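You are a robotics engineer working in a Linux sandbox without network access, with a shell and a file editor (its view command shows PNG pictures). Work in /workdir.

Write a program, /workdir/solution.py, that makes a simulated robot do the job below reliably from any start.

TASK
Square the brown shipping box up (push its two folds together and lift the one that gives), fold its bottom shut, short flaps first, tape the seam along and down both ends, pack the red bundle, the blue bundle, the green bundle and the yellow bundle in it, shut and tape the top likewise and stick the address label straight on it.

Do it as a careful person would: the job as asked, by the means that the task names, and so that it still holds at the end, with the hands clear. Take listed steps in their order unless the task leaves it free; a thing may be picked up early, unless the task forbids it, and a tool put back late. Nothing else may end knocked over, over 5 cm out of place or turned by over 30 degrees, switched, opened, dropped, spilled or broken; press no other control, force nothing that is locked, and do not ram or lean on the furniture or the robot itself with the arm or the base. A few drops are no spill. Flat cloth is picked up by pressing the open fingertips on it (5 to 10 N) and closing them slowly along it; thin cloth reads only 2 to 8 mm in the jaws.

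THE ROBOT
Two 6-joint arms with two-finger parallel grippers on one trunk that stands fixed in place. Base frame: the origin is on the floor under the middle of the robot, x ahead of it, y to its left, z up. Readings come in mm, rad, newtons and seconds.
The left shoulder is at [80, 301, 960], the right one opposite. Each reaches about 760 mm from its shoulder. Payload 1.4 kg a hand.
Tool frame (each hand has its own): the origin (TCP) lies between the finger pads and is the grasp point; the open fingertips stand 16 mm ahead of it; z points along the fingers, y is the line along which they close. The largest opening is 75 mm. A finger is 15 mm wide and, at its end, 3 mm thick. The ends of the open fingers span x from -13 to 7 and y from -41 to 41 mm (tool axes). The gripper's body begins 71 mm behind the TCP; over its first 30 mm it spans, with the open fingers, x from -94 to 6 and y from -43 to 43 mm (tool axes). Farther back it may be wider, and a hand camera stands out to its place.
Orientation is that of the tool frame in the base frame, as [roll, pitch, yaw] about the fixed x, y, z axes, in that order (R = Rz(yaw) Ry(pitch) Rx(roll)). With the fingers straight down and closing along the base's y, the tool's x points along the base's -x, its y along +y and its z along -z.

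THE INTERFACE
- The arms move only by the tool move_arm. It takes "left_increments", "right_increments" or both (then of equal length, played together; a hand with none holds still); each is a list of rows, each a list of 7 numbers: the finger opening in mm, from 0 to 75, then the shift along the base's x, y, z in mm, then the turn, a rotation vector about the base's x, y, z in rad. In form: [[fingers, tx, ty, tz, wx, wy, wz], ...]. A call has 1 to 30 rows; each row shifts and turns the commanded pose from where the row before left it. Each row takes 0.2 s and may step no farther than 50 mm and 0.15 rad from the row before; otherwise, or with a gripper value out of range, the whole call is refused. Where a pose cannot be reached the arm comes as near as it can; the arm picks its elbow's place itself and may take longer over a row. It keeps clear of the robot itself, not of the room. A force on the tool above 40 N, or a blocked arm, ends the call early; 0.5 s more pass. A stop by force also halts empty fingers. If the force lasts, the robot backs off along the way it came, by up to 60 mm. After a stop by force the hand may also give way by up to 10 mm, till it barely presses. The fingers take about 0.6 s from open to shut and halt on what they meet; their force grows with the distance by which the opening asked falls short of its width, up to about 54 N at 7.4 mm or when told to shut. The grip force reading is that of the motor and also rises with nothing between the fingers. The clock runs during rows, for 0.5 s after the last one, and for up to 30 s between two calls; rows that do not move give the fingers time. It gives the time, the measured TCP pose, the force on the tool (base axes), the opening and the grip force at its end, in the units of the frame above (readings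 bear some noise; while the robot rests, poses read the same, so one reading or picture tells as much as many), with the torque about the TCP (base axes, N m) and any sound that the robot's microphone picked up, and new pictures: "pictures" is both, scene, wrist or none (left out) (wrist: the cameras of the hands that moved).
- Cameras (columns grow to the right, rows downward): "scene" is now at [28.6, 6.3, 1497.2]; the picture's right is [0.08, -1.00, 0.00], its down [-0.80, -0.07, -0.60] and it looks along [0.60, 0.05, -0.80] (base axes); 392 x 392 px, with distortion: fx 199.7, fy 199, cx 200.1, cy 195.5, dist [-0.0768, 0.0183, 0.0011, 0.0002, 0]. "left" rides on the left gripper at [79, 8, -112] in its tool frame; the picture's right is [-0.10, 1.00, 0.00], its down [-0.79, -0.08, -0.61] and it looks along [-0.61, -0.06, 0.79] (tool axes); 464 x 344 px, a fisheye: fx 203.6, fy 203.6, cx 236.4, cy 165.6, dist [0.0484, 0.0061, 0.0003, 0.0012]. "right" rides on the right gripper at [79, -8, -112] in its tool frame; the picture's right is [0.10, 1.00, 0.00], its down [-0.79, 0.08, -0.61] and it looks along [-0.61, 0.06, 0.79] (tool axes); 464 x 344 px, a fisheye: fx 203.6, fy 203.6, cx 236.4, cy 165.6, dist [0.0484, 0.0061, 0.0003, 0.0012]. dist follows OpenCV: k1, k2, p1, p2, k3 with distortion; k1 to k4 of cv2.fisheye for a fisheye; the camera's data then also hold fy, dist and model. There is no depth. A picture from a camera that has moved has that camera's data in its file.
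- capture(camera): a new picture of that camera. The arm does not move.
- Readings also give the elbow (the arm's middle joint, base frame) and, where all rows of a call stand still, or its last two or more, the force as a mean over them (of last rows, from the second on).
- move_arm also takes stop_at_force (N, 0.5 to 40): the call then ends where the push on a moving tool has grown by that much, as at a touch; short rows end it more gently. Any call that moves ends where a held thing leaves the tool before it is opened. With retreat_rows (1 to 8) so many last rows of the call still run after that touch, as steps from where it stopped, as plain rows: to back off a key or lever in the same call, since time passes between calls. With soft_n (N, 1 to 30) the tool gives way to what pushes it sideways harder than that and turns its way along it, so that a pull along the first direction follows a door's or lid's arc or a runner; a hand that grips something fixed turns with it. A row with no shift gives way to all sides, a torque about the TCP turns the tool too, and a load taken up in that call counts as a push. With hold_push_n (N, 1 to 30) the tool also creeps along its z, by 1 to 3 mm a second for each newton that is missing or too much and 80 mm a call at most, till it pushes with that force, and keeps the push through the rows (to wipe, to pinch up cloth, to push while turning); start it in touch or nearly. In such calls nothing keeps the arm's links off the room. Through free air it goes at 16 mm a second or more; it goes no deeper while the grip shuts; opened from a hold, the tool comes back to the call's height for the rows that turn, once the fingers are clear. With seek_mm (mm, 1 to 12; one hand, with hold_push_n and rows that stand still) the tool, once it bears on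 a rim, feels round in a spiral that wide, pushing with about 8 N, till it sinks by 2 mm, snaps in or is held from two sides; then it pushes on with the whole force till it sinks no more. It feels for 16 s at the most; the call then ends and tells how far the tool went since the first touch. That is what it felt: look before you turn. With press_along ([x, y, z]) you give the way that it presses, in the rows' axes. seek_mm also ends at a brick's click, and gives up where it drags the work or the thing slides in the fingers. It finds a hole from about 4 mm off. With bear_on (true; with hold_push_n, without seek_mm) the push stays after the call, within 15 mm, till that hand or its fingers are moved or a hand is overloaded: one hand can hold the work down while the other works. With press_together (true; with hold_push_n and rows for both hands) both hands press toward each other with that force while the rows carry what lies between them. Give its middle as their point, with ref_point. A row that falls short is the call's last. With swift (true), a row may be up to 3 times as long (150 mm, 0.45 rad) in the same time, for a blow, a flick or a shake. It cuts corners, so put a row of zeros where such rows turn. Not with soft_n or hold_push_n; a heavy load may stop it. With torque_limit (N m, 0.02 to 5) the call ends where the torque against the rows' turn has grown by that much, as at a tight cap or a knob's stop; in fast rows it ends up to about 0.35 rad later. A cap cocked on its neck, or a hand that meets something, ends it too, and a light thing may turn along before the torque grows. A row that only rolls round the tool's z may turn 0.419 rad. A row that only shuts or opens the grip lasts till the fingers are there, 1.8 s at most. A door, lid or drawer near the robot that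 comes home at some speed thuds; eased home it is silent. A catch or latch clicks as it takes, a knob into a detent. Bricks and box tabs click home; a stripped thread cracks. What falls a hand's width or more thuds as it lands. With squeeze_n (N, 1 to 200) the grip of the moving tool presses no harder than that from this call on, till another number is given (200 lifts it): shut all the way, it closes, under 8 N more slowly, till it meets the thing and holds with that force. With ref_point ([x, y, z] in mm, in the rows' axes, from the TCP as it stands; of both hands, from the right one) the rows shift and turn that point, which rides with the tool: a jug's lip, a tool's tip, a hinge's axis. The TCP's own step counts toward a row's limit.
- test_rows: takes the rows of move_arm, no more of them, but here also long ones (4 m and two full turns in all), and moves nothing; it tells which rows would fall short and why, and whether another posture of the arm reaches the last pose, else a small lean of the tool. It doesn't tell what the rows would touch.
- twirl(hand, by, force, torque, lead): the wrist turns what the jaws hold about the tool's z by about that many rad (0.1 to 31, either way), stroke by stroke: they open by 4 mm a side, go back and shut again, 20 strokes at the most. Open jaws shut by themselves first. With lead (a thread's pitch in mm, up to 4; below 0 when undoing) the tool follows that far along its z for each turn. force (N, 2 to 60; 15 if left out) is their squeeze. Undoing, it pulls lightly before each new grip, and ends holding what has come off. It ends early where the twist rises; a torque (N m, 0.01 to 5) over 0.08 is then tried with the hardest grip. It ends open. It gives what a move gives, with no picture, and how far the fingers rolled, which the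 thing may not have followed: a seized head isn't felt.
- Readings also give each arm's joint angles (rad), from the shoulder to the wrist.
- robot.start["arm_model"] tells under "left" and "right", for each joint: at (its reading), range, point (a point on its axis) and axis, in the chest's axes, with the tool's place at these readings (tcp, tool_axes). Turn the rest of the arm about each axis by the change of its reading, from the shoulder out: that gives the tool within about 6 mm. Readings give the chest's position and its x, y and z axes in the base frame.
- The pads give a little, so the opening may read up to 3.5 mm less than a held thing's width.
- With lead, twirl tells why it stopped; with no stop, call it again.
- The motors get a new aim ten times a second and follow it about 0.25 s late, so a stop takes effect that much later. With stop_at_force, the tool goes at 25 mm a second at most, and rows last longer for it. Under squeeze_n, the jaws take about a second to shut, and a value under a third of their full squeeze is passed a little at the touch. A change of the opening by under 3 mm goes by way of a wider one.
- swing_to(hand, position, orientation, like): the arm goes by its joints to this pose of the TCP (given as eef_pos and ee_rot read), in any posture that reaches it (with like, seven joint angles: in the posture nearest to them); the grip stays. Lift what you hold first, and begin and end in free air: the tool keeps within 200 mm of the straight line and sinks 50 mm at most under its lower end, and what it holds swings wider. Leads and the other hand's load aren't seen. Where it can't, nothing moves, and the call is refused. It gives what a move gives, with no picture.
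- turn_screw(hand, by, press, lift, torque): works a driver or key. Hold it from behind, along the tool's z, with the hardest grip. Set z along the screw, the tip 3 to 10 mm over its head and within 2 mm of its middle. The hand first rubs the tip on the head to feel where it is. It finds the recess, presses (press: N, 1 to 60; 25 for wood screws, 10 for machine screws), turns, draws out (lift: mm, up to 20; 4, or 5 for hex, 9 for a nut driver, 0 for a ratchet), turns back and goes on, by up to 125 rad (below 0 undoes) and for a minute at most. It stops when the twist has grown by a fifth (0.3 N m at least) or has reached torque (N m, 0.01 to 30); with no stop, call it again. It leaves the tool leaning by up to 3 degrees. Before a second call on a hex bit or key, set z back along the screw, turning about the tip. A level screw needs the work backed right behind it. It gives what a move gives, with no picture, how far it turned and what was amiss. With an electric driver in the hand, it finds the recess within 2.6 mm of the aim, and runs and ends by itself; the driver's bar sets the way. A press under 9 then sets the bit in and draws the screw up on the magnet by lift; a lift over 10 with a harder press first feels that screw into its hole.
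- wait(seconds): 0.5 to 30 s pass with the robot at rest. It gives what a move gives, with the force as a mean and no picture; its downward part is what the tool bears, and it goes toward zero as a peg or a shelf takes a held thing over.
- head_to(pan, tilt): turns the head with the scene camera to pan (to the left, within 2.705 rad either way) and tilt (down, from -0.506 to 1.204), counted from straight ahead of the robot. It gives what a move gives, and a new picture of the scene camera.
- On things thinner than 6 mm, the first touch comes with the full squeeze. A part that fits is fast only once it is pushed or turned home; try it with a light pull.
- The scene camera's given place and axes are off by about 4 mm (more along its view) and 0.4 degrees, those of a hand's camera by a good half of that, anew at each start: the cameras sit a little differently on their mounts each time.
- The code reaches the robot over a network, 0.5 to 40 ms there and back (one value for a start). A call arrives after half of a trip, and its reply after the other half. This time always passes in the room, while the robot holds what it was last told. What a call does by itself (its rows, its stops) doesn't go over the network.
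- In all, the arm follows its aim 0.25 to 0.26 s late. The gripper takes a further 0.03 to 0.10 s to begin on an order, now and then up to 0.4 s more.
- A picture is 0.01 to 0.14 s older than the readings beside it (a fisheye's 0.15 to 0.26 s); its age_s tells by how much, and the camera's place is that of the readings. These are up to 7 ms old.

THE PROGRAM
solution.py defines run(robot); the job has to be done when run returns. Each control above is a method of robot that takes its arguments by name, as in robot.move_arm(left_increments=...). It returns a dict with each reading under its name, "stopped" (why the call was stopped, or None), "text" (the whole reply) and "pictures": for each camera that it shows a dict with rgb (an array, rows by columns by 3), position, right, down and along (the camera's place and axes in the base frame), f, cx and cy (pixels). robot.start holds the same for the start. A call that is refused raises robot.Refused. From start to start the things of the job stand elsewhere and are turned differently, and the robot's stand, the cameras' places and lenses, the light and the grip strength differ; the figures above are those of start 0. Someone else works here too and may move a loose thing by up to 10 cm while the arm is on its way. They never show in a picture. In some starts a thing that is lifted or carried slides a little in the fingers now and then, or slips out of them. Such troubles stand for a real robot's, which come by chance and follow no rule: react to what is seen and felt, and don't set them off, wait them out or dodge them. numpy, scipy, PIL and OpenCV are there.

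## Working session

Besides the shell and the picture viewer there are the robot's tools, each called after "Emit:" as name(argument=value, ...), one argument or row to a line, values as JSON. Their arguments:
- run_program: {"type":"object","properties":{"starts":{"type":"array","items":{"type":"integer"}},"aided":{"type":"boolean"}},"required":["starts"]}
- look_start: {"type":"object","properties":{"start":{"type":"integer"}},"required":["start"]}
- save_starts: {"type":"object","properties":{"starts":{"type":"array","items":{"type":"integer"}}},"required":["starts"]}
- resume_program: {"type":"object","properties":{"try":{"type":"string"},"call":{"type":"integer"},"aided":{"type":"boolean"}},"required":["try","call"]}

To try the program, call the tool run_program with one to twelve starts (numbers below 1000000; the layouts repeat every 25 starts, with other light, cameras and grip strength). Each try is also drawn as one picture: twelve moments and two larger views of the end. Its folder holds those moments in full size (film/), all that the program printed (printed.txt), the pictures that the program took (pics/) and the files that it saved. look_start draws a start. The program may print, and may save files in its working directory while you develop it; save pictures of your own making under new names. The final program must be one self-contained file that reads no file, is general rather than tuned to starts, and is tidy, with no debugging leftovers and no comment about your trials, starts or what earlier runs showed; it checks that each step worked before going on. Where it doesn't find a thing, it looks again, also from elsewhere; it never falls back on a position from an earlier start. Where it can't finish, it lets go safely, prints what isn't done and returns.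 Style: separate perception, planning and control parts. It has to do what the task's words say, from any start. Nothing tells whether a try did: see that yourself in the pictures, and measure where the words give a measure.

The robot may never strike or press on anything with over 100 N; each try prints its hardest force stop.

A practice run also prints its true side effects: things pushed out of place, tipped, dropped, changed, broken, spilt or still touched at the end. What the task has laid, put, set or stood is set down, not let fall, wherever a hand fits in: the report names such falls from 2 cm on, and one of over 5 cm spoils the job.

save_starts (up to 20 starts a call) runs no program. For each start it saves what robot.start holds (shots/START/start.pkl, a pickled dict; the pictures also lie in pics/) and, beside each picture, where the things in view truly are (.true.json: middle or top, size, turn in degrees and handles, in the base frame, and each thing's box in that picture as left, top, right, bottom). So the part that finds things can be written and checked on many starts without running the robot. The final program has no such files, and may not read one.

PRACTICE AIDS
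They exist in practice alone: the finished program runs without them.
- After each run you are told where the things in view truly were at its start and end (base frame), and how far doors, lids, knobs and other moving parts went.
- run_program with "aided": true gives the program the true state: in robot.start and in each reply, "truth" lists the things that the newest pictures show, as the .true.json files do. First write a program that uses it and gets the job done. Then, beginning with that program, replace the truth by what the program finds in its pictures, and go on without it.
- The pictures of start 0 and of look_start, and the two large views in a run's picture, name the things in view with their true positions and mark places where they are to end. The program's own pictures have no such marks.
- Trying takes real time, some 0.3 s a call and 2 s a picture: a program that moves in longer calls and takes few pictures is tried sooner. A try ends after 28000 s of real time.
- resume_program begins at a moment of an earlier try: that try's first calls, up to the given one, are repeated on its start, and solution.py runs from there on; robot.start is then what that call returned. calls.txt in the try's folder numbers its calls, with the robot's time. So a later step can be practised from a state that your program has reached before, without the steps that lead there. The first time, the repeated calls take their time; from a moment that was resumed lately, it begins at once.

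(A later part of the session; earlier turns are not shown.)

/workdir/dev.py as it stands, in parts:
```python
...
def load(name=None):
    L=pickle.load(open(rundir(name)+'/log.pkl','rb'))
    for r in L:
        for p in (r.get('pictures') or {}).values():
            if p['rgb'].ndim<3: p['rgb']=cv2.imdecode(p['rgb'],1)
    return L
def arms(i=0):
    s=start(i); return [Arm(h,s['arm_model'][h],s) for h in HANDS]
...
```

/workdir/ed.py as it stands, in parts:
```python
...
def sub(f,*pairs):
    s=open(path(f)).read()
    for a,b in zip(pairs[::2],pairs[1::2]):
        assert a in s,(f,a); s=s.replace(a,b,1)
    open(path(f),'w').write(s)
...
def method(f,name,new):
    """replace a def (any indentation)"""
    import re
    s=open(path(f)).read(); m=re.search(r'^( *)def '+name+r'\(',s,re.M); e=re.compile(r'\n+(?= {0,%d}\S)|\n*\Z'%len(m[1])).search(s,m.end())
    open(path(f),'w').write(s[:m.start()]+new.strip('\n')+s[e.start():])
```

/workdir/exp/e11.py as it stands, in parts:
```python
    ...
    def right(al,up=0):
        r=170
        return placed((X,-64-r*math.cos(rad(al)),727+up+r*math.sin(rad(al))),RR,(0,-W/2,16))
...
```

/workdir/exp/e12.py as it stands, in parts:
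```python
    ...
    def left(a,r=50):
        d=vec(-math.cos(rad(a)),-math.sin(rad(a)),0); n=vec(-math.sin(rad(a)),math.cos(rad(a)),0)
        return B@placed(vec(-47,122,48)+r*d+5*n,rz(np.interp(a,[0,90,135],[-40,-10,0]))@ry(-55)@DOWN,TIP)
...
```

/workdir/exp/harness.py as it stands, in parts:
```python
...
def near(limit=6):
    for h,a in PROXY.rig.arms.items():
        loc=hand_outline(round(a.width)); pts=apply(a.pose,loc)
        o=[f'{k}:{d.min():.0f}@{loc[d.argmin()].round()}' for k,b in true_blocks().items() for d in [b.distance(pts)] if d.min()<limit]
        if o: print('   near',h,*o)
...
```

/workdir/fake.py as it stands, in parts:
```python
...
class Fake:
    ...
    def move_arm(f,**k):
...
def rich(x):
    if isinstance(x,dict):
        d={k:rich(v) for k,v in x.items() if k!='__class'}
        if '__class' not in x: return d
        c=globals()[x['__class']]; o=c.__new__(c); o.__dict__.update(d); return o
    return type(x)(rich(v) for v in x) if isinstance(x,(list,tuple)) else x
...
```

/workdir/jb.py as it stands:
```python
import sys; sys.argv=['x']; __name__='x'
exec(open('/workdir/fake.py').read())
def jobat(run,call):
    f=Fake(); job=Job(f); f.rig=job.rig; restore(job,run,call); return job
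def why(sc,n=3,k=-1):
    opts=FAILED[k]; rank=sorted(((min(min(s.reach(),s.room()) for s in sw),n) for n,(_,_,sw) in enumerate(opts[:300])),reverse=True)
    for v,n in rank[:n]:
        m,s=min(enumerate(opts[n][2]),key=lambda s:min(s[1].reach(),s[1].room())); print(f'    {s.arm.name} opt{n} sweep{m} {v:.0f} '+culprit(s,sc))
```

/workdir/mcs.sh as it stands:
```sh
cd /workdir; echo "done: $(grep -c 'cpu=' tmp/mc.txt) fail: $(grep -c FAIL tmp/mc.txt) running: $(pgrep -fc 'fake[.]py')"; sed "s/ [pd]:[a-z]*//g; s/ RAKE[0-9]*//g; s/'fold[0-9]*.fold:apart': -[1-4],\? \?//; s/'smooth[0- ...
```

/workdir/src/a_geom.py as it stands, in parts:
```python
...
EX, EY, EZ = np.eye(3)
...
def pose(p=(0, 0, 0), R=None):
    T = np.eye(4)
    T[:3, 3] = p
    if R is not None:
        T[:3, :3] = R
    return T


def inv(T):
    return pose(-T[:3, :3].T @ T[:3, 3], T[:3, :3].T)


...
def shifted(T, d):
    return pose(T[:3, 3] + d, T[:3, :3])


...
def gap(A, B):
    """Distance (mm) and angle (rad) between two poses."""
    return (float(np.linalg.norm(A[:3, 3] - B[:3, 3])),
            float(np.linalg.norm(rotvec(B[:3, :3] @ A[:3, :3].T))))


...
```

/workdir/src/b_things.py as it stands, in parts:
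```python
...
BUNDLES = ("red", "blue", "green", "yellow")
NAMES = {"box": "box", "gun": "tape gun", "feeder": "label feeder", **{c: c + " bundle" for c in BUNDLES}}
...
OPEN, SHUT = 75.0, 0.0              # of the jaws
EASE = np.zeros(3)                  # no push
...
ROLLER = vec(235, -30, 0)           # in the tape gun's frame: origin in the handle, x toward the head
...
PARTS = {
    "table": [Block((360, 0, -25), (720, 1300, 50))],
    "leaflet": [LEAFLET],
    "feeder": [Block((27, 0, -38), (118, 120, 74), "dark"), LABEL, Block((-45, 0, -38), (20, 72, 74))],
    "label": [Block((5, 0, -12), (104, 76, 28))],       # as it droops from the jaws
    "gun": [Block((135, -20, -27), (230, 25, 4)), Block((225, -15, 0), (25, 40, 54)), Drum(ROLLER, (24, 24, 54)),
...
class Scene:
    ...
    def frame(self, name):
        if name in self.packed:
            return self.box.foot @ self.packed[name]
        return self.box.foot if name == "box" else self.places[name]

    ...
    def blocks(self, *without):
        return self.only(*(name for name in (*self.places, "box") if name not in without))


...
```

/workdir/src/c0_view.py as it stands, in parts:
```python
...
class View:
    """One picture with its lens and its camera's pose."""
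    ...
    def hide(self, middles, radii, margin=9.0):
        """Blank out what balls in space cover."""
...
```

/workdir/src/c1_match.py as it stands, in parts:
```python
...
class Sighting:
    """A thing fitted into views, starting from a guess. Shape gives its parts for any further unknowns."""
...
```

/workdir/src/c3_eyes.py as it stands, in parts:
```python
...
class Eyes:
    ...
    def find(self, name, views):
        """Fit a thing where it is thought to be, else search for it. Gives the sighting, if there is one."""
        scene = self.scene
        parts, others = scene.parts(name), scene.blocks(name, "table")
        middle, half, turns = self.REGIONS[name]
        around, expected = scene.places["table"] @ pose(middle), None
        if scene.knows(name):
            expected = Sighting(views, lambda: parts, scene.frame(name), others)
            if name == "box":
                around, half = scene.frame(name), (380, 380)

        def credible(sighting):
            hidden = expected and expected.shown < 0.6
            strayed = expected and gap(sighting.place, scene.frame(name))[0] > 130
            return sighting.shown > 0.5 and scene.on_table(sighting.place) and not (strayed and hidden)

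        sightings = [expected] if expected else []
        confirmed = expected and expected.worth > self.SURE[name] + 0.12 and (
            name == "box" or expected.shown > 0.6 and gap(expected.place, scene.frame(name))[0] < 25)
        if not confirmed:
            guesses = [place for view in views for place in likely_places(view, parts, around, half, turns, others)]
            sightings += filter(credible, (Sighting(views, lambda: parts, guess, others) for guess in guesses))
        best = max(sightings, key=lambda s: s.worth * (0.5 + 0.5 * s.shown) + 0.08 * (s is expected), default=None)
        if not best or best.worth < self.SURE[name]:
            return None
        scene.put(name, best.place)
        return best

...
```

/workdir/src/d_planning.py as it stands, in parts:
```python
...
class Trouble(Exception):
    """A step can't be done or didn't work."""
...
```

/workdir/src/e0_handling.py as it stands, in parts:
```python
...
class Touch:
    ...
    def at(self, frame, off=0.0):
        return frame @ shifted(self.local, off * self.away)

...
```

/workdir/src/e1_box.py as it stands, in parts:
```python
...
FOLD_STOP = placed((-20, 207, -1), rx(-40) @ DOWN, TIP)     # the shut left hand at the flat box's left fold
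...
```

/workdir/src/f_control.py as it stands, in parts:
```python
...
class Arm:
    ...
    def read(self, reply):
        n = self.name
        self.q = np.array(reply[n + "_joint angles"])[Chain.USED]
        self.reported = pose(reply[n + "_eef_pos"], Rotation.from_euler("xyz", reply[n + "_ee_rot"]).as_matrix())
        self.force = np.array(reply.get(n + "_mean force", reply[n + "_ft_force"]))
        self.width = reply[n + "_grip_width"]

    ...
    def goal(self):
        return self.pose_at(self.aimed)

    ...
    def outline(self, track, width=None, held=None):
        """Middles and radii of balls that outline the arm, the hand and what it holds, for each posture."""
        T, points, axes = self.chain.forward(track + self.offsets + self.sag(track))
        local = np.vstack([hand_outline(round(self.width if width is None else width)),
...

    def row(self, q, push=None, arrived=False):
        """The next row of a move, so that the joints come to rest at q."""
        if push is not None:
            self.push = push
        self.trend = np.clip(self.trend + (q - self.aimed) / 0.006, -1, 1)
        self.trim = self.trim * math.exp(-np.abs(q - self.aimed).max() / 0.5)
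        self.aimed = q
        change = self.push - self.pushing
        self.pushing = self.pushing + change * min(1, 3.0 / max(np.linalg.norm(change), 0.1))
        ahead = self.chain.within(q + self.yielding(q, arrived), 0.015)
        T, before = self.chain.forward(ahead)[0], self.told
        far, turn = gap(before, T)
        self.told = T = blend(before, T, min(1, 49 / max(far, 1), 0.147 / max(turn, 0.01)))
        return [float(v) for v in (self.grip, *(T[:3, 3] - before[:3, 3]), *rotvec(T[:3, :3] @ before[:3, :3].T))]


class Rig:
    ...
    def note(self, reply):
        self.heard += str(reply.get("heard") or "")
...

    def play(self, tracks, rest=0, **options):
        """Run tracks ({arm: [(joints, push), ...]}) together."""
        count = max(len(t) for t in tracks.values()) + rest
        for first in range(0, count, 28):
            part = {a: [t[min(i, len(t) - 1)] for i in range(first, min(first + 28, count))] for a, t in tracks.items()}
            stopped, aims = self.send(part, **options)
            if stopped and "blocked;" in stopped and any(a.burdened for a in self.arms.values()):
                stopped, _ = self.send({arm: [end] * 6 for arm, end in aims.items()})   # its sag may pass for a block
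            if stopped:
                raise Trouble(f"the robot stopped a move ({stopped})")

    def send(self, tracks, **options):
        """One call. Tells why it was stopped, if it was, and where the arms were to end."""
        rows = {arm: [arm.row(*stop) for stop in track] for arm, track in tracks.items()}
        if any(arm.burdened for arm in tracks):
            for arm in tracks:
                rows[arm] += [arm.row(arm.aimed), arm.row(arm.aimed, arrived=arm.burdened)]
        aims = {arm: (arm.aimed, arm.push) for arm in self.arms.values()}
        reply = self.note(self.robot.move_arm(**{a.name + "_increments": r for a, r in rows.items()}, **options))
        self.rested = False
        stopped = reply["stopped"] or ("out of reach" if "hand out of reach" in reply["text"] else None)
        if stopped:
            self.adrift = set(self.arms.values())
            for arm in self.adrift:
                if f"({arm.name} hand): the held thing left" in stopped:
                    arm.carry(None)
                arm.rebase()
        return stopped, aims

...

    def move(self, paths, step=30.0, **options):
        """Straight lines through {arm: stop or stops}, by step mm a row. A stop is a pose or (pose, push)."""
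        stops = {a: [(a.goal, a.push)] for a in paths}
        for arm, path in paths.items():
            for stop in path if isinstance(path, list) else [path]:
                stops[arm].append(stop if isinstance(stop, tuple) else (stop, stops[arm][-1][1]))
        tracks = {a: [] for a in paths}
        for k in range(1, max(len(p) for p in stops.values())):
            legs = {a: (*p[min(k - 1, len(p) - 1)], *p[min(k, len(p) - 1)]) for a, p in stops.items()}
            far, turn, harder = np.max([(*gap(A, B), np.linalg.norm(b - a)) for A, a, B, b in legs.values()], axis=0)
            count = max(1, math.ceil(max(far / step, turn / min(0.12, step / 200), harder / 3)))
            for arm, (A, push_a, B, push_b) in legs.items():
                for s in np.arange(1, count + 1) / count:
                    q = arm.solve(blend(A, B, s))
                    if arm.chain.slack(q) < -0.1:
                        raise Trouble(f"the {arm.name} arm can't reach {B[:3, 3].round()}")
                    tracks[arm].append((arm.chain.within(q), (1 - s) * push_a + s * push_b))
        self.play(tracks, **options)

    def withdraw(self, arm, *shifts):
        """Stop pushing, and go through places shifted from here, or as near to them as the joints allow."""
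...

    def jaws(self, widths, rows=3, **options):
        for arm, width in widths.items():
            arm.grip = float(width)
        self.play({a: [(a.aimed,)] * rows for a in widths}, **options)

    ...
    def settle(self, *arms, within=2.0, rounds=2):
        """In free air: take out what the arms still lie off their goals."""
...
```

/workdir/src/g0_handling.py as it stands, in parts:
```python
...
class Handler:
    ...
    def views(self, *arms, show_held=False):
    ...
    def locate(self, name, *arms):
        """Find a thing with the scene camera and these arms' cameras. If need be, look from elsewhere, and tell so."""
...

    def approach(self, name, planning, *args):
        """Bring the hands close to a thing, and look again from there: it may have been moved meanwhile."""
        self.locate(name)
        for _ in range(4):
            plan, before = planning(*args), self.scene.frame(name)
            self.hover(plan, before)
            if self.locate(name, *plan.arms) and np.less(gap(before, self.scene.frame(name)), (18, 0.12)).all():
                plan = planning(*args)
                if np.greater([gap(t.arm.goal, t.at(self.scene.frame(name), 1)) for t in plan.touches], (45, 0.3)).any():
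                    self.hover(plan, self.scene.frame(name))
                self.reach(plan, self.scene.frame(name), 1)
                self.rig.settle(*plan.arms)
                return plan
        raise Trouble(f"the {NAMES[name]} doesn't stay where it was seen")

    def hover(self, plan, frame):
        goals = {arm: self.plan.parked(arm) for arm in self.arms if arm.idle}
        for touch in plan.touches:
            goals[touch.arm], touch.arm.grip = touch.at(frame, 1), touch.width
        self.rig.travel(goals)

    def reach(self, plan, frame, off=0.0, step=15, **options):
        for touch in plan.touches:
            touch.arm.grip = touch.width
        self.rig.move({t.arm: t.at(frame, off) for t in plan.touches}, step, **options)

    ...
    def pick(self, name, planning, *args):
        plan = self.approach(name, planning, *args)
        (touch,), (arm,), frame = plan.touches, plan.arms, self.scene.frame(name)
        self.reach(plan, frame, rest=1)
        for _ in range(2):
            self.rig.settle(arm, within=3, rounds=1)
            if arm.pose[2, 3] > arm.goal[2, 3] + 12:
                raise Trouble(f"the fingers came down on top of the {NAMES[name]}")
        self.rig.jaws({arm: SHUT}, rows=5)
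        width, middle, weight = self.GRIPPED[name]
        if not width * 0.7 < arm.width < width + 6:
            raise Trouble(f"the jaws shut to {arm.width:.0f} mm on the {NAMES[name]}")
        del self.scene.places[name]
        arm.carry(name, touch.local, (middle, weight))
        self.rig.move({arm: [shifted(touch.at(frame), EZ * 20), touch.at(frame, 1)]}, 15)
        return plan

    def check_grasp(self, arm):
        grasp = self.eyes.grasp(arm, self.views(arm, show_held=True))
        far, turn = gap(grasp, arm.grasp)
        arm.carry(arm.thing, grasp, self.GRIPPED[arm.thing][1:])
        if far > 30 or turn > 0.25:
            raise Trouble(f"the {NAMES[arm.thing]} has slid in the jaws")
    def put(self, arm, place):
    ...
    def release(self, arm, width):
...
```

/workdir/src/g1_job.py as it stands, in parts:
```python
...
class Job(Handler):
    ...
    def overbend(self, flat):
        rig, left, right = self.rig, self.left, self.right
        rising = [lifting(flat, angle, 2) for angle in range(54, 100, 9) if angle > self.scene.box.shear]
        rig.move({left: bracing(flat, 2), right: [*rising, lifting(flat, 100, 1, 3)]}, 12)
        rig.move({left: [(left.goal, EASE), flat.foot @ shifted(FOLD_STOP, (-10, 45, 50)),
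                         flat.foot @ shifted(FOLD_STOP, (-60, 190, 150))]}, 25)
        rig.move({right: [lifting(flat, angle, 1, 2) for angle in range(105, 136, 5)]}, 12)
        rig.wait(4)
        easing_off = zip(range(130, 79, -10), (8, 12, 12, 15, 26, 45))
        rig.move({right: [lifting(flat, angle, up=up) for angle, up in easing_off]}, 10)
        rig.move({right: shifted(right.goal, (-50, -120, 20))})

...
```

```bash
cd /workdir && python3 trace.py 061_start55 238 246 | cut -c1-200; grep -h "STOP" runs/06[0-3]*/out.txt /dev/null | wc -l; grep "STOP" runs/06[0-3]*/out.txt | grep -v start77 | cut -c6-125;  grep "slid in" runs/06[0-3]*/out.txt; python3 trace.py 060_start28 632 640 | cut -c1-200; python3 trace.py 063_start60 192 196 | cut -c1-200
```

```text
238 t377 r(462 -422 763) e(-1 0 1) r(-0 0 0) P(0 0 0) F(1 1 3) w22 
239 t380 r(465 -421 828) e(2 -7 7) r(-2 -1 0) P(0 0 0) F(0 -0 -2) w22 
240 t384 r(573 -96 1139) e(3 0 -8) r(-1 1 -0) P(0 0 0) F(2 0 -3) w22 
242 t388 l(372 56 1013) e(-3 3 -3) r(1 1 0) P(0 0 0) F(1 1 2) w75 
244 t389 l(374 54 1014) e(-0 1 -2) r(0 1 0) P(0 0 0) F(0 1 1) w75 
245 t390 l(374 54 1014) e(0 1 -2) r(0 0 0) P(0 0 0) F(0 0 0) w75 
246 t394 l(369 55 942) e(-5 2 -4) r(1 1 0) P(0 0 -17) F(-2 1 19) w74 
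15
060_start28/out.txt:  [299] STOP stopped in row 1 (left hand): the force on the tool passed its limit at 40 N (the readi
060_start29/out.txt:  [420] STOP stopped in row 6 (left hand): the held thing left the tool; the commanded pose is now t
060_start35/out.txt:  [357] STOP stopped in row 6 (left hand): the held thing left the tool; the commanded pose is now t
061_start56/out.txt:  [350] STOP stopped in row 8 (left hand): the held thing left the tool; the commanded pose is now t
063_start60/out.txt:  [194] STOP stopped in row 10 (right hand): the held thing left the tool; the commanded pose is now
063_start63/out.txt:  [81] STOP stopped in row 9 (right hand): the arm was blocked; the commanded pose is now the measur
063_start75/out.txt:  [69] STOP stopped in row 4 (left hand): the held thing left the tool; the commanded pose is now th
runs/061_start55/out.txt:Trying again: the tape gun has slid in the jaws.
632 t1029 r(564 -439 763) e(0 -1 -1) r(0 0 -1) P(0 0 0) F(-2 -0 3) w22 
633 t1031 r(562 -450 839) e(7 0 3) r(1 -2 0) P(0 0 0) F(3 -2 -1) w22 
634 t1035 r(457 -157 839) e(7 1 3) r(0 -1 1) P(0 0 0) F(3 0 -3) w22 
635 t1036 r(454 -157 838) e(3 2 2) r(1 -1 -0) P(0 0 0) F(0 -1 -3) w22 
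636 t1037 r(454 -157 838) e(3 1 2) r(1 -1 -0) P(0 0 0) F(-1 -2 -2) w22 
637 t1039 r(505 -146 801) e(38 10 36) r(2 -10 -1) P(0 0 0) F(-1 1 3) w22 
638 t1040 r(501 -150 788) e(35 6 23) r(1 -8 -1) P(0 0 0) F(1 1 2) w22 
639 t1042 r(468 -158 762) e(1 -2 -3) r(-1 -0 -0) P(0 0 0) F(0 0 1) w38 
640 t1043 r(452 -161 836) e(2 -2 1) r(-0 -1 -1) P(0 0 0) F(0 -0 -1) w38 
192 t296 r(485 -552 757) e(1 2 -5) r(0 0 -0) P(0 0 0) F(2 -2 1) w22 
193 t298 r(487 -556 825) e(8 3 4) r(-0 -2 0) P(0 0 0) F(-1 2 -4) w22 
194 t301 r(560 -451 940) e(0 0 0) r(0 0 0) P(0 0 0) F(-1 1 0) w0 
195 t302 l(199 561 1002) e(0 -0 -0) r(0 -0 -0) P(0 0 0) F(0 0 -0) w75 r(556 -457 934) e(-5 -6 -6) r(1 2 -3) P(0 0 0) F(-3 2 -0) w14 
196 t303 l(199 561 1002) e(0 -0 -0) r(0 -0 -0) P(0 0 0) F(0 1 0) w75 r(556 -457 934) e(-5 -6 -6) r(1 2 -3) P(0 0 0) F(-2 2 1) w14 
```

```bash
cd /workdir
python3 trace.py 063_start63 74 84 | cut -c1-200; cat fake_eyes.py | cut -c1-220; cat > tmp/q.py <<'E'
exec(open('/workdir/jb.py').read())
def views2(run,n):
    L=load(run); job=jobat(run,n-1); out=[]
    st=rich(pickle.loads([r for r in L if r['n']==n-1][0]['state']))
    for r in L:
        if r['n'] in(n-1,n):
            (c,p),=r['pictures'].items(); v=View(p,c)
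            for a in job.arms: a.__dict__.update(st[a.name]); a.read(r)
            if c=='scene': v.pose=v.nominal@st['head']
            else: a=job.rig.arms[c]; v.pose=a.pose@inv(a.reported)@v.pose@a.mount
            for a in job.arms: v.hide(*a.outline(a.q))
            out.append(v)
    job.scene.__dict__.update(st['scene'])
    return job,out
for run,ns in(('063_start51',(415,421,444)),('063_start78',(337,341,347,393,403,425))):
    for n in ns:
        job,vs=views2(run,n); sc=job.scene
        for v in (vs,vs[:1],vs[1:]):
            s=Sighting(v,lambda:PARTS['green'],sc.frame('green'),sc.blocks('green','table'))
            print(f'w{s.worth:.2f} s{s.shown:.2f} d{np.round(gap(s.place,sc.frame("green")),2)}',end=' | ')
        print(n)
E
python3 tmp/q.py
```

```text
74 t108 l(426 265 810) e(-2 2 -2) r(-0 0 0) P(0 0 0) F(2 2 0) w0 
75 t109 l(426 265 810) e(-1 1 -1) r(0 0 0) P(0 0 0) F(2 1 -0) w0 
76 t111 l(429 258 762) e(2 -2 2) r(0 -1 -0) P(0 0 0) F(1 1 1) w0 r(425 -151 775) e(-1 -0 -0) r(-0 0 -0) P(0 0 0) F(-1 0 1) w75 
77 t111 l(426 257 757) e(-1 -2 -3) r(-0 0 -0) P(0 0 0) F(-3 -1 1) w0 
78 t112 l(424 257 758) e(-3 -2 -2) r(-0 1 -0) P(0 0 0) F(-2 -1 2) w0 
79 t113 l(425 257 753) e(-2 -1 1) r(-0 0 -0) P(0 0 0) F(-2 2 3) w0 r(426 -151 767) e(-0 -0 2) r(0 0 -0) P(0 0 0) F(0 1 2) w75 
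80 t117 l(425 245 755) e(-2 -3 3) r(-1 1 -0) P(-0 -28 -4) F(1 30 4) w0 r(431 -124 769) e(5 17 4) r(2 -1 0) P(0 28 0) F(-2 -28 1) w75 
81 t120 l(425 248 754) e(0 0 0) r(0 0 0) P(0 0 0) F(1 29 3) w0 r(431 -127 819) e(0 0 0) r(0 0 0) P(0 0 0) F(-1 -26 3) w75 
82 t121 l(425 247 759) e(0 -1 5) r(-1 0 0) P(0 0 0) F(-3 1 1) w14 r(433 -140 817) e(2 -13 -3) r(-3 -0 -1) P(0 0 0) F(-2 -4 -0) w75 
83 t122 l(430 266 808) e(4 -3 -2) r(0 -0 -0) P(0 0 0) F(-1 -0 -2) w14 r(438 -127 876) e(7 0 -4) r(-1 -1 -0) P(0 0 0) F(0 -1 -2) w74 

job.eyes.turned=lambda *a:True; job.eyes.grasp=lambda a,v:a.grasp
f.dropped={}
def _pk(n,v,p=None,sc=sc,f=f):
    if p is None:
        p=f.dropped.get(n)
        if p is None or (np.abs((inv(sc.box.foot)@p)[:2,3])>(100,70)).any(): return False
        y,_,l=Planner.SLOTS[len(sc.packed)]; p=sc.box.foot@pose((34,y,25+34*l))
    sc.packed[n]=inv(sc.box.foot)@p; return True
job.eyes.packed=_pk
job.views=lambda *a,**k:[None]
job.eyes.tape=lambda v,job=job:np.full(26,bool(job.right.thing))
job.strips=[0]
def _fs(_f=job.finish_strip,job=job): _f(); job.strips[0]=1
job.finish_strip=_fs
def _tp(v,b,job=job): r=np.full(26,bool(job.strips[0])); job.strips[0]=0; return r
job.eyes.tape=_tp
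job.eyes.find=lambda n,v,sc=sc,f=f:(n in f.dropped and sc.put(n,f.dropped.pop(n))) or sc.knows(n) and type('S',(),dict(shown=1.,worth=1.))

job.eyes.label=lambda v,g:g; job.eyes.label_taken=lambda v:True
def _tip(a,f,_f=job.tip,log=log,sc=sc):
    try: _f(a,f)
    except NoRoom as e: log.append('NOTRUE') if not a and sc.box.upright and sc.box.lower==sc.box.upper==Carton.OPEN else 0; raise
job.tip=_tip
def _rel(arm,w,_f=job.release,f=f):
    n=arm.thing; T=arm.goal@inv(arm.grasp); f.dropped[n]=pose((*T[:2,3],TABLE+(29 if n=='gun' else 17)),rz(bearing(T[:3,0]))); _f(arm,w); del f.dropped[n]
job.release=_rel
def _wait(s,_f=job.rig.wait,f=f):
    f.shear=90 if s==4 else f.shear; _f(s)
job.rig.wait=_waitTraceback (most recent call last):
  File "/workdir/tmp/q.py", line 17, in <module>
    job,vs=views2(run,n); sc=job.scene
           ~~~~~~^^^^^^^
  File "/workdir/tmp/q.py", line 7, in views2
    (c,p),=r['pictures'].items(); v=View(p,c)
    ^^^^^^
ValueError: not enough values to unpack (expected 1, got 0)
```

```bash
cd /workdir && cat >> jb.py <<'E'
from functools import lru_cache as _lc
_load=_lc(2)(load)
def views2(run,n,count=2):
    L=_load(run); job=jobat(run,n-1); out=[]
    st=rich(pickle.loads([r for r in L if r['n']==n-1][0]['state']))
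    for r in [r for r in L if r['n']<=n and r['pictures']][-count:]:
        (c,p),=r['pictures'].items(); v=View(p,c)
        for a in job.arms: a.__dict__.update(st[a.name]); a.read([x for x in L if x['n']<=n and 'left_eef_pos' in x][-1])
        if c=='scene': v.pose=v.nominal@st['head']
        else: a=job.rig.arms[c]; v.pose=a.pose@inv(a.reported)@v.pose@a.mount
        for a in job.arms: v.hide(*a.outline(a.q))
        out.append(v)
    job.scene.__dict__.update(st['scene'])
    return job,out
E
cat > tmp/q.py <<'E'
exec(open('/workdir/jb.py').read())
for run,ns in(('063_start51',(415,421,444)),('063_start78',(337,341,347,393,403,425))):
    for n in ns:
        job,vs=views2(run,n); sc=job.scene
        for v in (vs,vs[:1],vs[1:]):
            s=Sighting(v,lambda:PARTS['green'],sc.frame('green'),sc.blocks('green','table'))
            print(f'w{s.worth:.2f} s{s.shown:.2f} d{np.round(gap(s.place,sc.frame("green")),2)}',end=' | ')
        print(n)
E
python3 tmp/q.py
```

```text
w0.28 s1.00 d[4.62 0.03] | w0.00 s0.00 d[46.  0.] | w0.34 s1.00 d[3.   0.01] | 415
w0.31 s1.00 d[4.53 0.01] | w0.00 s0.00 d[25.5  0. ] | w0.33 s1.00 d[5.   0.01] | 421
w0.33 s1.00 d[3.35 0.  ] | w0.00 s0.03 d[28.55  0.15] | w0.40 s1.00 d[1.58 0.04] | 444
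w0.43 s0.91 d[8.91 0.14] | w0.24 s0.35 d[15.92  0.47] | w0.61 s0.92 d[7.2  0.07] | 337
w0.38 s0.91 d[3.99 0.03] | w0.22 s0.43 d[9.11 0.36] | w0.59 s0.92 d[5.96 0.15] | 341
w0.41 s0.90 d[6.7  0.04] | w0.18 s0.34 d[15.21  0.4 ] | w0.59 s0.91 d[4.95 0.  ] | 347
w0.43 s0.92 d[8.03 0.12] | w0.29 s0.41 d[14.9   0.43] | w0.61 s0.94 d[7.07 0.01] | 393
w0.42 s0.92 d[6.39 0.06] | w0.21 s0.43 d[7.03 0.53] | w0.60 s0.92 d[6.52 0.02] | 403
w0.67 s1.00 d[2.68 0.03] | w0.71 s0.60 d[9.43 0.23] | w0.70 s1.00 d[2.7  0.04] | 425
```

```bash
cd /workdir && cat ed.py; cat src/e1_box.py; sh mcs.sh | grep -v "robot stopped" | grep "FAIL\|done"
```

```text
import glob
def path(f): return glob.glob('/workdir/src/'+f+'*')[0] if '/' not in f else '/workdir/'+f
def sub(f,*pairs):
    s=open(path(f)).read()
    for a,b in zip(pairs[::2],pairs[1::2]):
        assert a in s,(f,a); s=s.replace(a,b,1)
    open(path(f),'w').write(s)
def span(f,a,b,new):
    """replace from a up to (not including) b"""
    s=open(path(f)).read(); i=s.index(a); j=s.index(b,i+1) if b else len(s); open(path(f),'w').write(s[:i]+new+s[j:])
def method(f,name,new):
    """replace a def (any indentation)"""
    import re
    s=open(path(f)).read(); m=re.search(r'^( *)def '+name+r'\(',s,re.M); e=re.compile(r'\n+(?= {0,%d}\S)|\n*\Z'%len(m[1])).search(s,m.end())
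    open(path(f),'w').write(s[:m.start()]+new.strip('\n')+s[e.start():])
# ============================================================================
# Planning: squaring and turning the box
# ============================================================================
FOLD_STOP = placed((-20, 207, -1), rx(-40) @ DOWN, TIP)     # the shut left hand at the flat box's left fold
FOLD_FINGER = vec(0, -OPEN / 2, 16)                         # the right hand's fingertip behind the right fold


def fold_lift(shear, up=0.0):
    """The open right hand astride the right fold, in the flat box's frame, when the box is raised to that shear."""
    c, s = math.cos(rad(shear)), math.sin(rad(shear))
    point = (np.interp(shear, (30, 90), (-20, -8)), -35 - 170 * c - 4 * s,
             up + 170 * s - np.interp(shear, (14, 40), (5, 13)))
    return placed(point, ry(-np.interp(shear, (30, 90), (0, 30))) @ rx(13) @ DOWN, FOLD_FINGER)


def lifting(flat, shear, newtons=0.0, down=0.0, up=0.0):
    """The right hand's pose and push at the fold of a box that lay flat there."""
    return flat.foot @ fold_lift(shear, up), flat.foot[:3, :3] @ (0, newtons, -down)


def bracing(flat, newtons):
    """The left hand's pose and push against it."""
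    return flat.foot @ FOLD_STOP, flat.foot[:3, :3] @ (0, -newtons, -3 - newtons / 20)


class BoxPlanner(TablePlanner):
    """Adds what is done to the box as a whole."""

    def squaring(self):
        box = self.scene.box
        flat = inv(box.foot) @ box.raised(Carton.FLAT).foot
        return Plan([Touch(self.left, flat @ shifted(FOLD_STOP, EY * 10), SHUT, (0, 5, 60)),
                     Touch(self.right, flat @ shifted(fold_lift(box.shear), EY * -10), OPEN, (0, 0, 70))])

    def squaring_place(self):
        """Where the flat box is best squared up."""
        now, fixed = self.scene.box.foot, self.scene.only(*self.FIXED)
        nearest = max(440, self.scene.places["table"][0, 3] + 100)
        options = []
        for x, y, yaw in product((0, 20, 40), range(-80, 101, 20), (0, 8)):
            foot = pose((nearest + x, y, TABLE), rz(yaw))
            room = clearance(apply(np.array(between(now, foot, 6)), footprint(FLAT_BOX.parts)), 0, fixed)
            if room[1:].min() > min(room[0] - 1, 10):
                options.append((foot, 0.02 * gap(now, foot)[0] + 0.03 * (x + abs(y + 20)) + 0.3 * yaw, [
                    Sweep(self.left, [foot @ FOLD_STOP], SHUT, fixed),
                    Sweep(self.right, [foot @ fold_lift(a) for a in (2, 30, 60, 90, 115, 138)], OPEN, fixed)]))
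        return choose(options, "square the box up")

    @property
    def folding_place(self):
        return pose((max(self.station[0], 458), -5, TABLE), rz(-78))

    def work_zone(self):
        """The part of the table that the box and the hands need once it is square."""
        return [Drum(self.station, (350, 350, 200)), Block(self.station + (20, 0, 0), (180, 480, 200)),
                Block(self.folding_place, (265, 195, 200))]

    def squaring_zone(self, foot):
        flat = [Block(frame, (290, 425, 200)) for frame in between(self.scene.box.foot, foot, 5)[1:]]
        hands = [Block(foot @ pose((-15, 265, 0)), (220, 120, 200)), Block(foot @ pose((0, -235, 0)), (180, 60, 200))]
        return flat + hands + self.turning_zone(foot @ FLAT_BOX.raised(90).foot)

    @staticmethod
    def turning_zone(foot):
        return [Block(foot @ pose((-20, 0, 0)), (115, 630, 200))]

    def slide(self, foot):
        """Both hands press on the flat box and draw it to a place."""
        now = self.scene.box.foot
        way = between(now, foot, 5)

        def options(arm):
            for x, y, pitch, turn in product((0, -35), (110, 150), (20, 28, GRIPPING), (0, -25 * arm.side)):
                point = (x, y * arm.side, 11 - 3 * arm.side * y / 205)
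                touch = Touch(arm, placed(point, rz(turn) @ ry(-pitch) @ DOWN, NAIL), 40)
                poses = [touch.at(now, 1), *(touch.at(frame) for frame in way), touch.at(foot, 1)]
                yield touch, 0.05 * (pitch + abs(x)), self.sweeps(arm, poses, touch.width, "box")

        return Plan([choose(options(arm), "slide the flat box") for arm in (self.left, self.right)], way[1:])

    def feet(self, yaw, aside=0.0, ahead=0.0):
        """Places at and about the station, with their costs."""
        return [(pose(self.station + (x + ahead, y + aside, 0), rz(yaw)), 0.2 * math.hypot(x, y))
                for x, y in ((0, 0), (-20, 0), (20, 0), (0, -30), (0, 30))]

    def turn(self, angle, feet):
        for _, plan in sorted(self.turns(self.scene.box, angle, feet), key=lambda o: -o[0]):
            return plan
        raise NoRoom("there is no room or reach to turn the box")

    def turning_feet(self, ends):
        """Where the box could stand for a quarter turn."""
        return [(foot, cost) for foot, cost in self.feet(0) + self.feet(0, aside=70)
                if any(self.turns(self.scene.box.changed(foot=foot), 90, ends))]

    def turns(self, box, angle, feet):
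        """Ways (merit, plan) to squeeze the box, tip it away from the robot by the angle, and set it on a foot.

        The hands take it near the side that goes up, so that it hangs right even if it pivots on the fingertips.
        """
        depth, half, _ = np.abs(box.stance) @ (box.LENGTH, box.WIDTH, box.HEIGHT - box.CARD) / 2
        middle = apply(box.middle, EZ * 13.5 * ((box.lower == box.SHUT) * 2.3 - (box.upper == box.SHUT)))
        if angle:
            middle -= (min(60, depth - 15), 0, 4)
        shares = np.linspace(0, 1, 7)
        for (foot, cost), pivot in product(feet, (0, 10, 20) if angle else [0]):
            boxes = [box.changed(foot=blend(box.foot, foot, s), stance=ry(angle * s) @ box.stance) for s in shares]
            resting = [b.foot @ b.middle @ inv(box.middle) @ placed(middle, ry(-pivot * s), middle)
                       for b, s in zip(boxes, shares)]
            way = [box.foot, *(shifted(frame, EZ * 14 * (angle > 0)) for frame in resting), resting[-1]]
            best = [best_few(self.squeezes(arm, middle + EY * half * arm.side, way, angle), 1)
                    for arm in (self.left, self.right)]
            room = clearance(apply(np.array(way[2:]), footprint(box.parts)), 0, self.scene.blocks("box", "table")).min()
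            if all(best) and room > 3:
                (a, left), (b, right) = best[0][0], best[1][0]
                yield min(a, b, room) - cost - pivot / 2, Plan([left, right], way[1:], boxes[-1].settled())

    def squeezes(self, arm, point, way, angle):
        manners = [(pitch, -EX, NAIL, abs(pitch - 23)) for pitch in (10, 15, 19, 23, 27, 33, 42, 55)]
        if not angle:
            manners += [(pitch, EX, KNUCKLE, 0) for pitch in (30, 45, 60, 75, 90)]
        for slant, (pitch, camera, edge, cost) in product((20, 27, GRIPPING, 44)[:3 if angle else 4], manners):
            fingers = (math.sin(rad(slant)), -arm.side * math.cos(rad(slant)), 0)
            axes = ry(pitch) @ rx(3 * arm.side * (angle > 0)) @ aim(fingers, camera)
            touch = Touch(arm, placed(point, axes, edge), 20 if angle else 66, (0, 30 * arm.side, 0))
            poses = [touch.at(way[0], 1), *(touch.at(frame) for frame in way), touch.at(way[-1], 1)]
            yield touch, 0.1 * (abs(slant - 31) + (cost if angle else 90 - pitch)) + 12 * (slant > GRIPPING), [
                *self.sweeps(arm, poses, touch.width, "box"),
                Sweep(arm, poses[1:2], touch.width, self.scene.only("box"), allow=ROOMY)]


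done: 28 fail: 6 running: 3
9/0 FAIL 8 packing the blue bundle: the blue bundle isn't to be seen @locate72<approach77<pick105<take_bundle420<pack403<attempt18 box[425.  90.] -25 AFTER pack404>lower_bundle436 {'lay_ready390.reach:lred': 0} t=574 cpu=66
120/0 FAIL 2 squaring the box up: the left arm can't reach [360. 447. 901.] @overbend99<square76<attempt18 box[440.  62.] 0 AFTER let_go41>park44  t=149 cpu=10
121/0 FAIL 8 packing the blue bundle: the blue bundle isn't to be seen @locate72<approach77<pick105<take_bundle420<pack403<attempt18 box[425.  90.] -25 AFTER pack404>lower_bundle436  t=660 cpu=52
123/0 FAIL 1 making room: there is no room or reach to square the box up @make_room55<attempt18 box[381. 112.] -5 AFTER   t=10 cpu=1
128/0 FAIL 7 packing the red bundle: the red bundle isn't to be seen @locate72<approach77<pick105<take_bundle420<pack403<attempt18 box[425.  90.] -25 AFTER pack404>lower_bundle436 {} t=503 cpu=29
129/0 FAIL 7 packing the red bundle: the red bundle isn't to be seen @locate72<approach77<pick105<take_bundle420<pack403<attempt18 box[425.  90.] -25 AFTER pack404>lower_bundle436  t=613 cpu=65
```

```bash
cd /workdir && cat > lifts.py <<'E'
exec(open('/workdir/dev.py').read())
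A=arms(); a=A[1]
out=[]
for d in sorted(x for g in sys.argv[1:] for x in glob.glob(f'/workdir/runs/{g}*')):
    L=pickle.load(open(d+'/log.pkl','rb')); was=None
    for p,r in zip(L,L[1:]):
        if not p.get('state') or not r.get('state'): continue
        st=pickle.loads(p['state'])['right']
        if st['thing']=='gun' and was!='gun':
            s2=pickle.loads(r['state'])['right']
            a.__dict__.update({k:v for k,v in s2.items() if k!='held'}); a.read(r)
            out.append((((a.pose-a.goal)@inv(st['grasp'])@(*ROLLER,1))[2].round(1),d.split('/')[-1],r['n']))
        was=st['thing']
out.sort(reverse=True)
print(len(out),np.percentile([o[0] for o in out],[5,25,50,75,95])); [print(*o) for o in out[:14]]
E
python3 lifts.py 05[789] 06[013]
```

```text
200 [-4.6  -2.2  -0.6   0.53  2.2 ]
16.3 063_start77 45
14.4 061_start55 239
10.3 063_start60 193
8.8 060_start28 633
8.2 061_start38 494
3.0 059_start11 212
2.7 060_start34 630
2.6 060_start31 42
2.4 057_start6 202
2.3 057_start6 612
2.2 061_start39 546
2.0 063_start76 191
2.0 061_start54 790
2.0 059_start1 201
```

```bash
cd /workdir && pkill -f fake.py; python3 - <<'E'
exec(open('ed.py').read())
method('g0','approach','''
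    def approach(self, name, planning, *args):
        """Bring the hands close to a thing, and look again from there: it may have been moved meanwhile."""
        self.locate(name)
        hidden = False      # whether it doesn't show from there, though it lies where it did
        for _ in range(4):
            plan, before = planning(*args), self.scene.frame(name)
            self.hover(plan, before)
            if hidden:
                self.eyes.find(name, self.views(*plan.arms))
            hovering = hidden or self.locate(name, *plan.arms)
            now = self.scene.frame(name)
            hidden = near(before, now, 18, 0.12)
            if hovering and hidden:
                plan = planning(*args)
                if not all(near(t.arm.goal, t.at(now, 1), 45, 0.3) for t in plan.touches):
                    self.hover(plan, now)
                self.reach(plan, now, 1)
                self.rig.settle(*plan.arms)
                return plan
        raise Trouble(f"the {NAMES[name]} doesn't stay where it was seen")
'''.replace('''        hidden = False      # whether it doesn't show from there, though it lies where it did
''','''        stayed = False
''').replace('''            if hidden:
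''','''            if stayed:      # it lies where it did, but didn't show from here
''').replace('hidden','stayed'))
sub('g0','''        for touch in plan.touches:
            goals[touch.arm], touch.arm.grip''','''        for touch in plan.touches:
            if touch.arm.load:
                raise Trouble(f"the {NAMES[touch.arm.thing]} hasn't been set down")
            goals[touch.arm], touch.arm.grip''',
'''touch.at(frame, 1)]}, 15)
        return plan
''','''touch.at(frame, 1)]}, 15)
        if name == "gun" and ((arm.pose - arm.goal) @ inv(arm.grasp) @ (*ROLLER, 1))[2] > 6:
            self.rig.move({arm: (touch.at(frame), -4 * EZ)}, 12, rest=1)        # the hand rode high: it bore too little
            self.release(arm, touch.width)
            self.scene.put(name, frame)
            raise Trouble("the tape gun slid in the jaws")
        return plan
''')
sub('c3','''        if not best or best.worth < self.SURE[name]:
''','''        stayed = name in BUNDLES and best is expected is not None and near(best.place, scene.frame(name), 12, 0.2)
        if not best or best.worth < (0.26 if stayed else self.SURE[name]):      # a hand's shadow greys a bundle
''')
sub('g1','''        rig.move({left: [(left.goal, EASE), flat.foot @ shifted(FOLD_STOP, (-10, 45, 50)),
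                         flat.foot @ shifted(FOLD_STOP, (-60, 190, 150))]}, 25)
''','''        rig.withdraw(left, *np.array([(-10, 45, 50), (-60, 190, 150)]) @ flat.foot[:3, :3].T)
''','''        rig.move({right: shifted(right.goal, (-50, -120, 20))})''','''        rig.withdraw(right, (-50, -120, 20))''')
sub('f_','''for v in (self.grip, *(T''','''for v in (min(self.grip, OPEN), *(T''',
'''        reply = self.note(self.robot.move_arm(**{a.name + "_increments": r for a, r in rows.items()}, **options))
''','''        try:
            reply = self.note(self.robot.move_arm(**{a.name + "_increments": r for a, r in rows.items()}))
        except self.robot.Refused as refusal:
            reply = {"stopped": f"refused: {refusal}"}
''','def send(self, tracks, **options)','def send(self, tracks)','self.send(part, **options)','self.send(part)','def play(self, tracks, rest=0, **options)','def play(self, tracks, rest=0)',
'def move(self, paths, step=30.0, **options)','def move(self, paths, step=30.0, rest=0)','self.play(tracks, **options)','self.play(tracks, rest)',
'def jaws(self, widths, rows=3, **options)','def jaws(self, widths, rows=3)','for a in widths}, **options)','for a in widths})')
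sub('g0','step=15, **options):','step=15, rest=0):','step, **options)','step, rest)')
sub('./fake_eyes.py','_f(arm,w); del f.dropped[n]','_f(arm,w); sys._getframe(1).f_code.co_name=="lower_bundle" or f.dropped.pop(n)')
E
cat src/a_geom.py; grep -n "np.less(gap\|np.greater(gap\|np.greater(\[gap" src/*.py | cut -c1-190; grep -n "def near\|near(" exp/harness.py fake.py | cut -c1-80
```

```text
"""Square up a shipping box, shut and tape its bottom, pack four bundles, shut and tape its top, label it."""
import math
from contextlib import suppress
from functools import cached_property, lru_cache, partial
from itertools import product

import cv2
import numpy as np
from scipy.spatial.distance import cdist
from scipy.spatial.transform import Rotation

# ============================================================================
# Geometry
# ============================================================================
EX, EY, EZ = np.eye(3)
rad = math.radians
deg = math.degrees


def vec(*a):
    return np.array(a, float)


def unit(v):
    v = np.asarray(v, float)
    return v / np.linalg.norm(v)


def rot(v):
    return cv2.Rodrigues(np.array(v, float))[0]


def rotvec(R):
    return Rotation.from_matrix(R).as_rotvec()


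def rx(a):
    return rot(EX * rad(a))


def ry(a):
    return rot(EY * rad(a))


def rz(a):
    return rot(EZ * rad(a))


def bearing(v):
    """Which way a vector points over the floor, in degrees."""
    return deg(math.atan2(v[1], v[0]))


def pose(p=(0, 0, 0), R=None):
    T = np.eye(4)
    T[:3, 3] = p
    if R is not None:
        T[:3, :3] = R
    return T


def inv(T):
    return pose(-T[:3, :3].T @ T[:3, 3], T[:3, :3].T)


def apply(T, p):
    """Points of the frame T (or of each of several frames) in the outer frame."""
    origin = T[:3, 3] if T.ndim == 2 else T[:, None, :3, 3]
    return np.asarray(p, float) @ np.swapaxes(T[..., :3, :3], -1, -2) + origin


def nudged(T, x, y, yaw):
    """T, slid over the table and turned on the spot."""
    return pose(T[:3, 3] + (x, y, 0), rz(yaw) @ T[:3, :3])


def shifted(T, d):
    return pose(T[:3, 3] + d, T[:3, :3])


def placed(point, R, local):
    """The pose with axes R that puts its own point `local` at `point`."""
    return pose(np.asarray(point, float) - R @ np.asarray(local, float), R)


def aim(z, x):
    """Tool axes with the fingers along z and the camera side toward x."""
    z = unit(z)
    y = unit(np.cross(z, x))
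    return np.column_stack([np.cross(y, z), y, z])


def blend(A, B, s):
    w = rotvec(B[:3, :3] @ A[:3, :3].T)
    return pose(A[:3, 3] + s * (B[:3, 3] - A[:3, 3]), rot(w * s) @ A[:3, :3])


def between(A, B, count):
    return [blend(A, B, s) for s in np.linspace(0, 1, count)]


def gap(A, B):
    """Distance (mm) and angle (rad) between two poses."""
    return (float(np.linalg.norm(A[:3, 3] - B[:3, 3])),
            float(np.linalg.norm(rotvec(B[:3, :3] @ A[:3, :3].T))))


def wrap(a, period=360.0):
    return (a + period / 2) % period - period / 2


def lattice(xs, ys, zs):
    return np.stack(np.meshgrid(xs, ys, zs, indexing="ij"), -1).reshape(-1, 3).astype(float)


class Chain:
    """Kinematics of one arm, from the robot's own description. Takes single values or stacks of them."""
    USED = [0, 1, 3, 4, 5, 6]

    def __init__(self, model, chest):
        at, points, axes = (np.array(model[k])[self.USED] for k in ("at", "point", "axis"))
        self.lo, self.hi = np.array(model["range"])[self.USED].T
        self.lo[2] = 0.34  # the robot won't stretch its elbow any farther
        self.sense = np.sign(axes[0, 2])
        self.base = vec(*points[0, :2], points[1, 2]) + chest
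        self.shoulder = np.linalg.norm(points[1, :2] - points[0, :2])
        self.upper, self.fore = np.linalg.norm(points[2:4] - points[1:3], axis=1)
        self.crank = at[1] + at[2] - math.acos((points[3, 2] - points[2, 2]) / self.fore)
        wrist = points[4] + axes[4] * (axes[4] @ (points[3] - points[4]))
        self.knuckle = np.linalg.norm(wrist - points[3])
        self.tcp = np.array(model["tool_axes"]) @ (model["tcp"] - wrist) * (1, 0, 1)

    def forward(self, q):
        """Tool pose, and a point on and the direction of each joint axis."""
        q = np.moveaxis(np.asarray(q, float), -1, 0)[..., None]
        out = np.cos(q[0]) * EX + self.sense * np.sin(q[0]) * EY
        side = np.cos(q[0]) * EY - self.sense * np.sin(q[0]) * EX

        def leaning(angle):
            return np.sin(angle) * out + np.cos(angle) * EZ

        pitch = q[1] + q[2] + q[3]
        ahead, under = leaning(pitch), leaning(pitch + np.pi / 2)
        z = np.sin(q[4]) * ahead + self.sense * np.cos(q[4]) * side
        across = np.sin(q[4]) * side - self.sense * np.cos(q[4]) * ahead
        c, s = np.cos(q[5]), self.sense * np.sin(q[5])
        R = np.stack([c * under + s * across, c * across - s * under, z], -1)
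        links = [0 * out, self.shoulder * out, self.upper * leaning(q[1]),
                 self.fore * leaning(q[1] + q[2] - self.crank), self.knuckle * ahead, 0 * out]
        points = self.base + np.cumsum(np.stack(links, -2), -2)
        T = np.zeros(R.shape[:-2] + (4, 4))
        T[..., :3, :3], T[..., :3, 3], T[..., 3, 3] = R, points[..., 5, :] + R @ self.tcp, 1
        axes = [self.sense * EZ + 0 * out, side, side, side, self.sense * under, self.sense * z]
        return T, points, np.stack(axes, -2)

    def inverse(self, T):
        """Joint angles, elbow up, for a tool pose. They lie out of range if it can't be reached."""
        x, z = T[..., :3, 0], T[..., :3, 2]
        wrist = T[..., :3, 3] - T[..., :3, :3] @ self.tcp - self.base
        turn = np.arctan2(wrist[..., 1], wrist[..., 0])

        def in_plane(v):
            c, s = np.cos(turn), np.sin(turn)
            return v[..., 2] + 1j * (c * v[..., 0] + s * v[..., 1]), c * v[..., 1] - s * v[..., 0]

        (z_in, z_side), (x_in, x_side) = in_plane(z), in_plane(x)
        pitch = np.angle(-z_in) + np.pi
        span = in_plane(wrist)[0] - 1j * self.shoulder - self.knuckle * np.exp(1j * pitch)
        c = (np.abs(span) ** 2 - self.upper ** 2 - self.fore ** 2) / (2 * self.upper * self.fore)
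        bend = np.arccos(np.clip(c, -1, 1)) - np.sqrt(2 * np.maximum(c - 1, 0))
        bent = np.maximum(bend, self.lo[2] - self.crank)
        lean = np.angle(span / (self.upper + self.fore * np.exp(1j * bent)))
        swivel = np.arccos(np.clip(self.sense * z_side, -1, 1))
        roll = np.arctan2(self.sense * x_side, np.sin(swivel) * (x_in * np.exp(-1j * pitch)).imag)
        return np.stack([self.sense * turn, lean, bend + self.crank, pitch - lean - bent - self.crank, swivel, roll], -1)

    def within(self, q, margin=0.0):
        margins = margin * vec(1, 1, 2.5, 1, 1, 1)
        return np.clip(q, self.lo + margins, self.hi - margins)

    def slack(self, q):
        """How far (rad) the joints stay inside their ranges. A nearly straight elbow's last bit gives little reach."""
        bend = q[..., 2] - self.crank
        stretch = bend * np.abs(bend) - (self.lo[2] - self.crank) ** 2
        spare = np.minimum(q - self.lo, self.hi - q)
        spare[..., 2] = np.minimum(stretch, self.hi[2] - q[..., 2])
        return spare.min(-1)


src/c1_match.py:93:        if all(np.greater(gap(place, better), (70, 0.4)).any() for better in places):
src/f_control.py:231:        ends = {arm: arm.solve(T) for arm, T in goals.items() if np.greater(gap(arm.goal, T), (1, 0.01)).any()}
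src/g1_job.py:58:            if np.less(gap(self.scene.box.foot, foot), (16, 0.07)).all():
src/g1_job.py:117:            if not remaining or abs(skew) < 5 and np.less(gap(scene.box.foot, place), (25, 0.08)).all():
src/g1_job.py:158:        if np.greater(gap(self.scene.box.foot, feet[0][0]), leeway).any():
src/g1_job.py:370:        return np.less(gap(self.scene.frame("gun"), self.gun_home), (40, 0.25)).all()
exp/harness.py:75:def near(limit=6):
```

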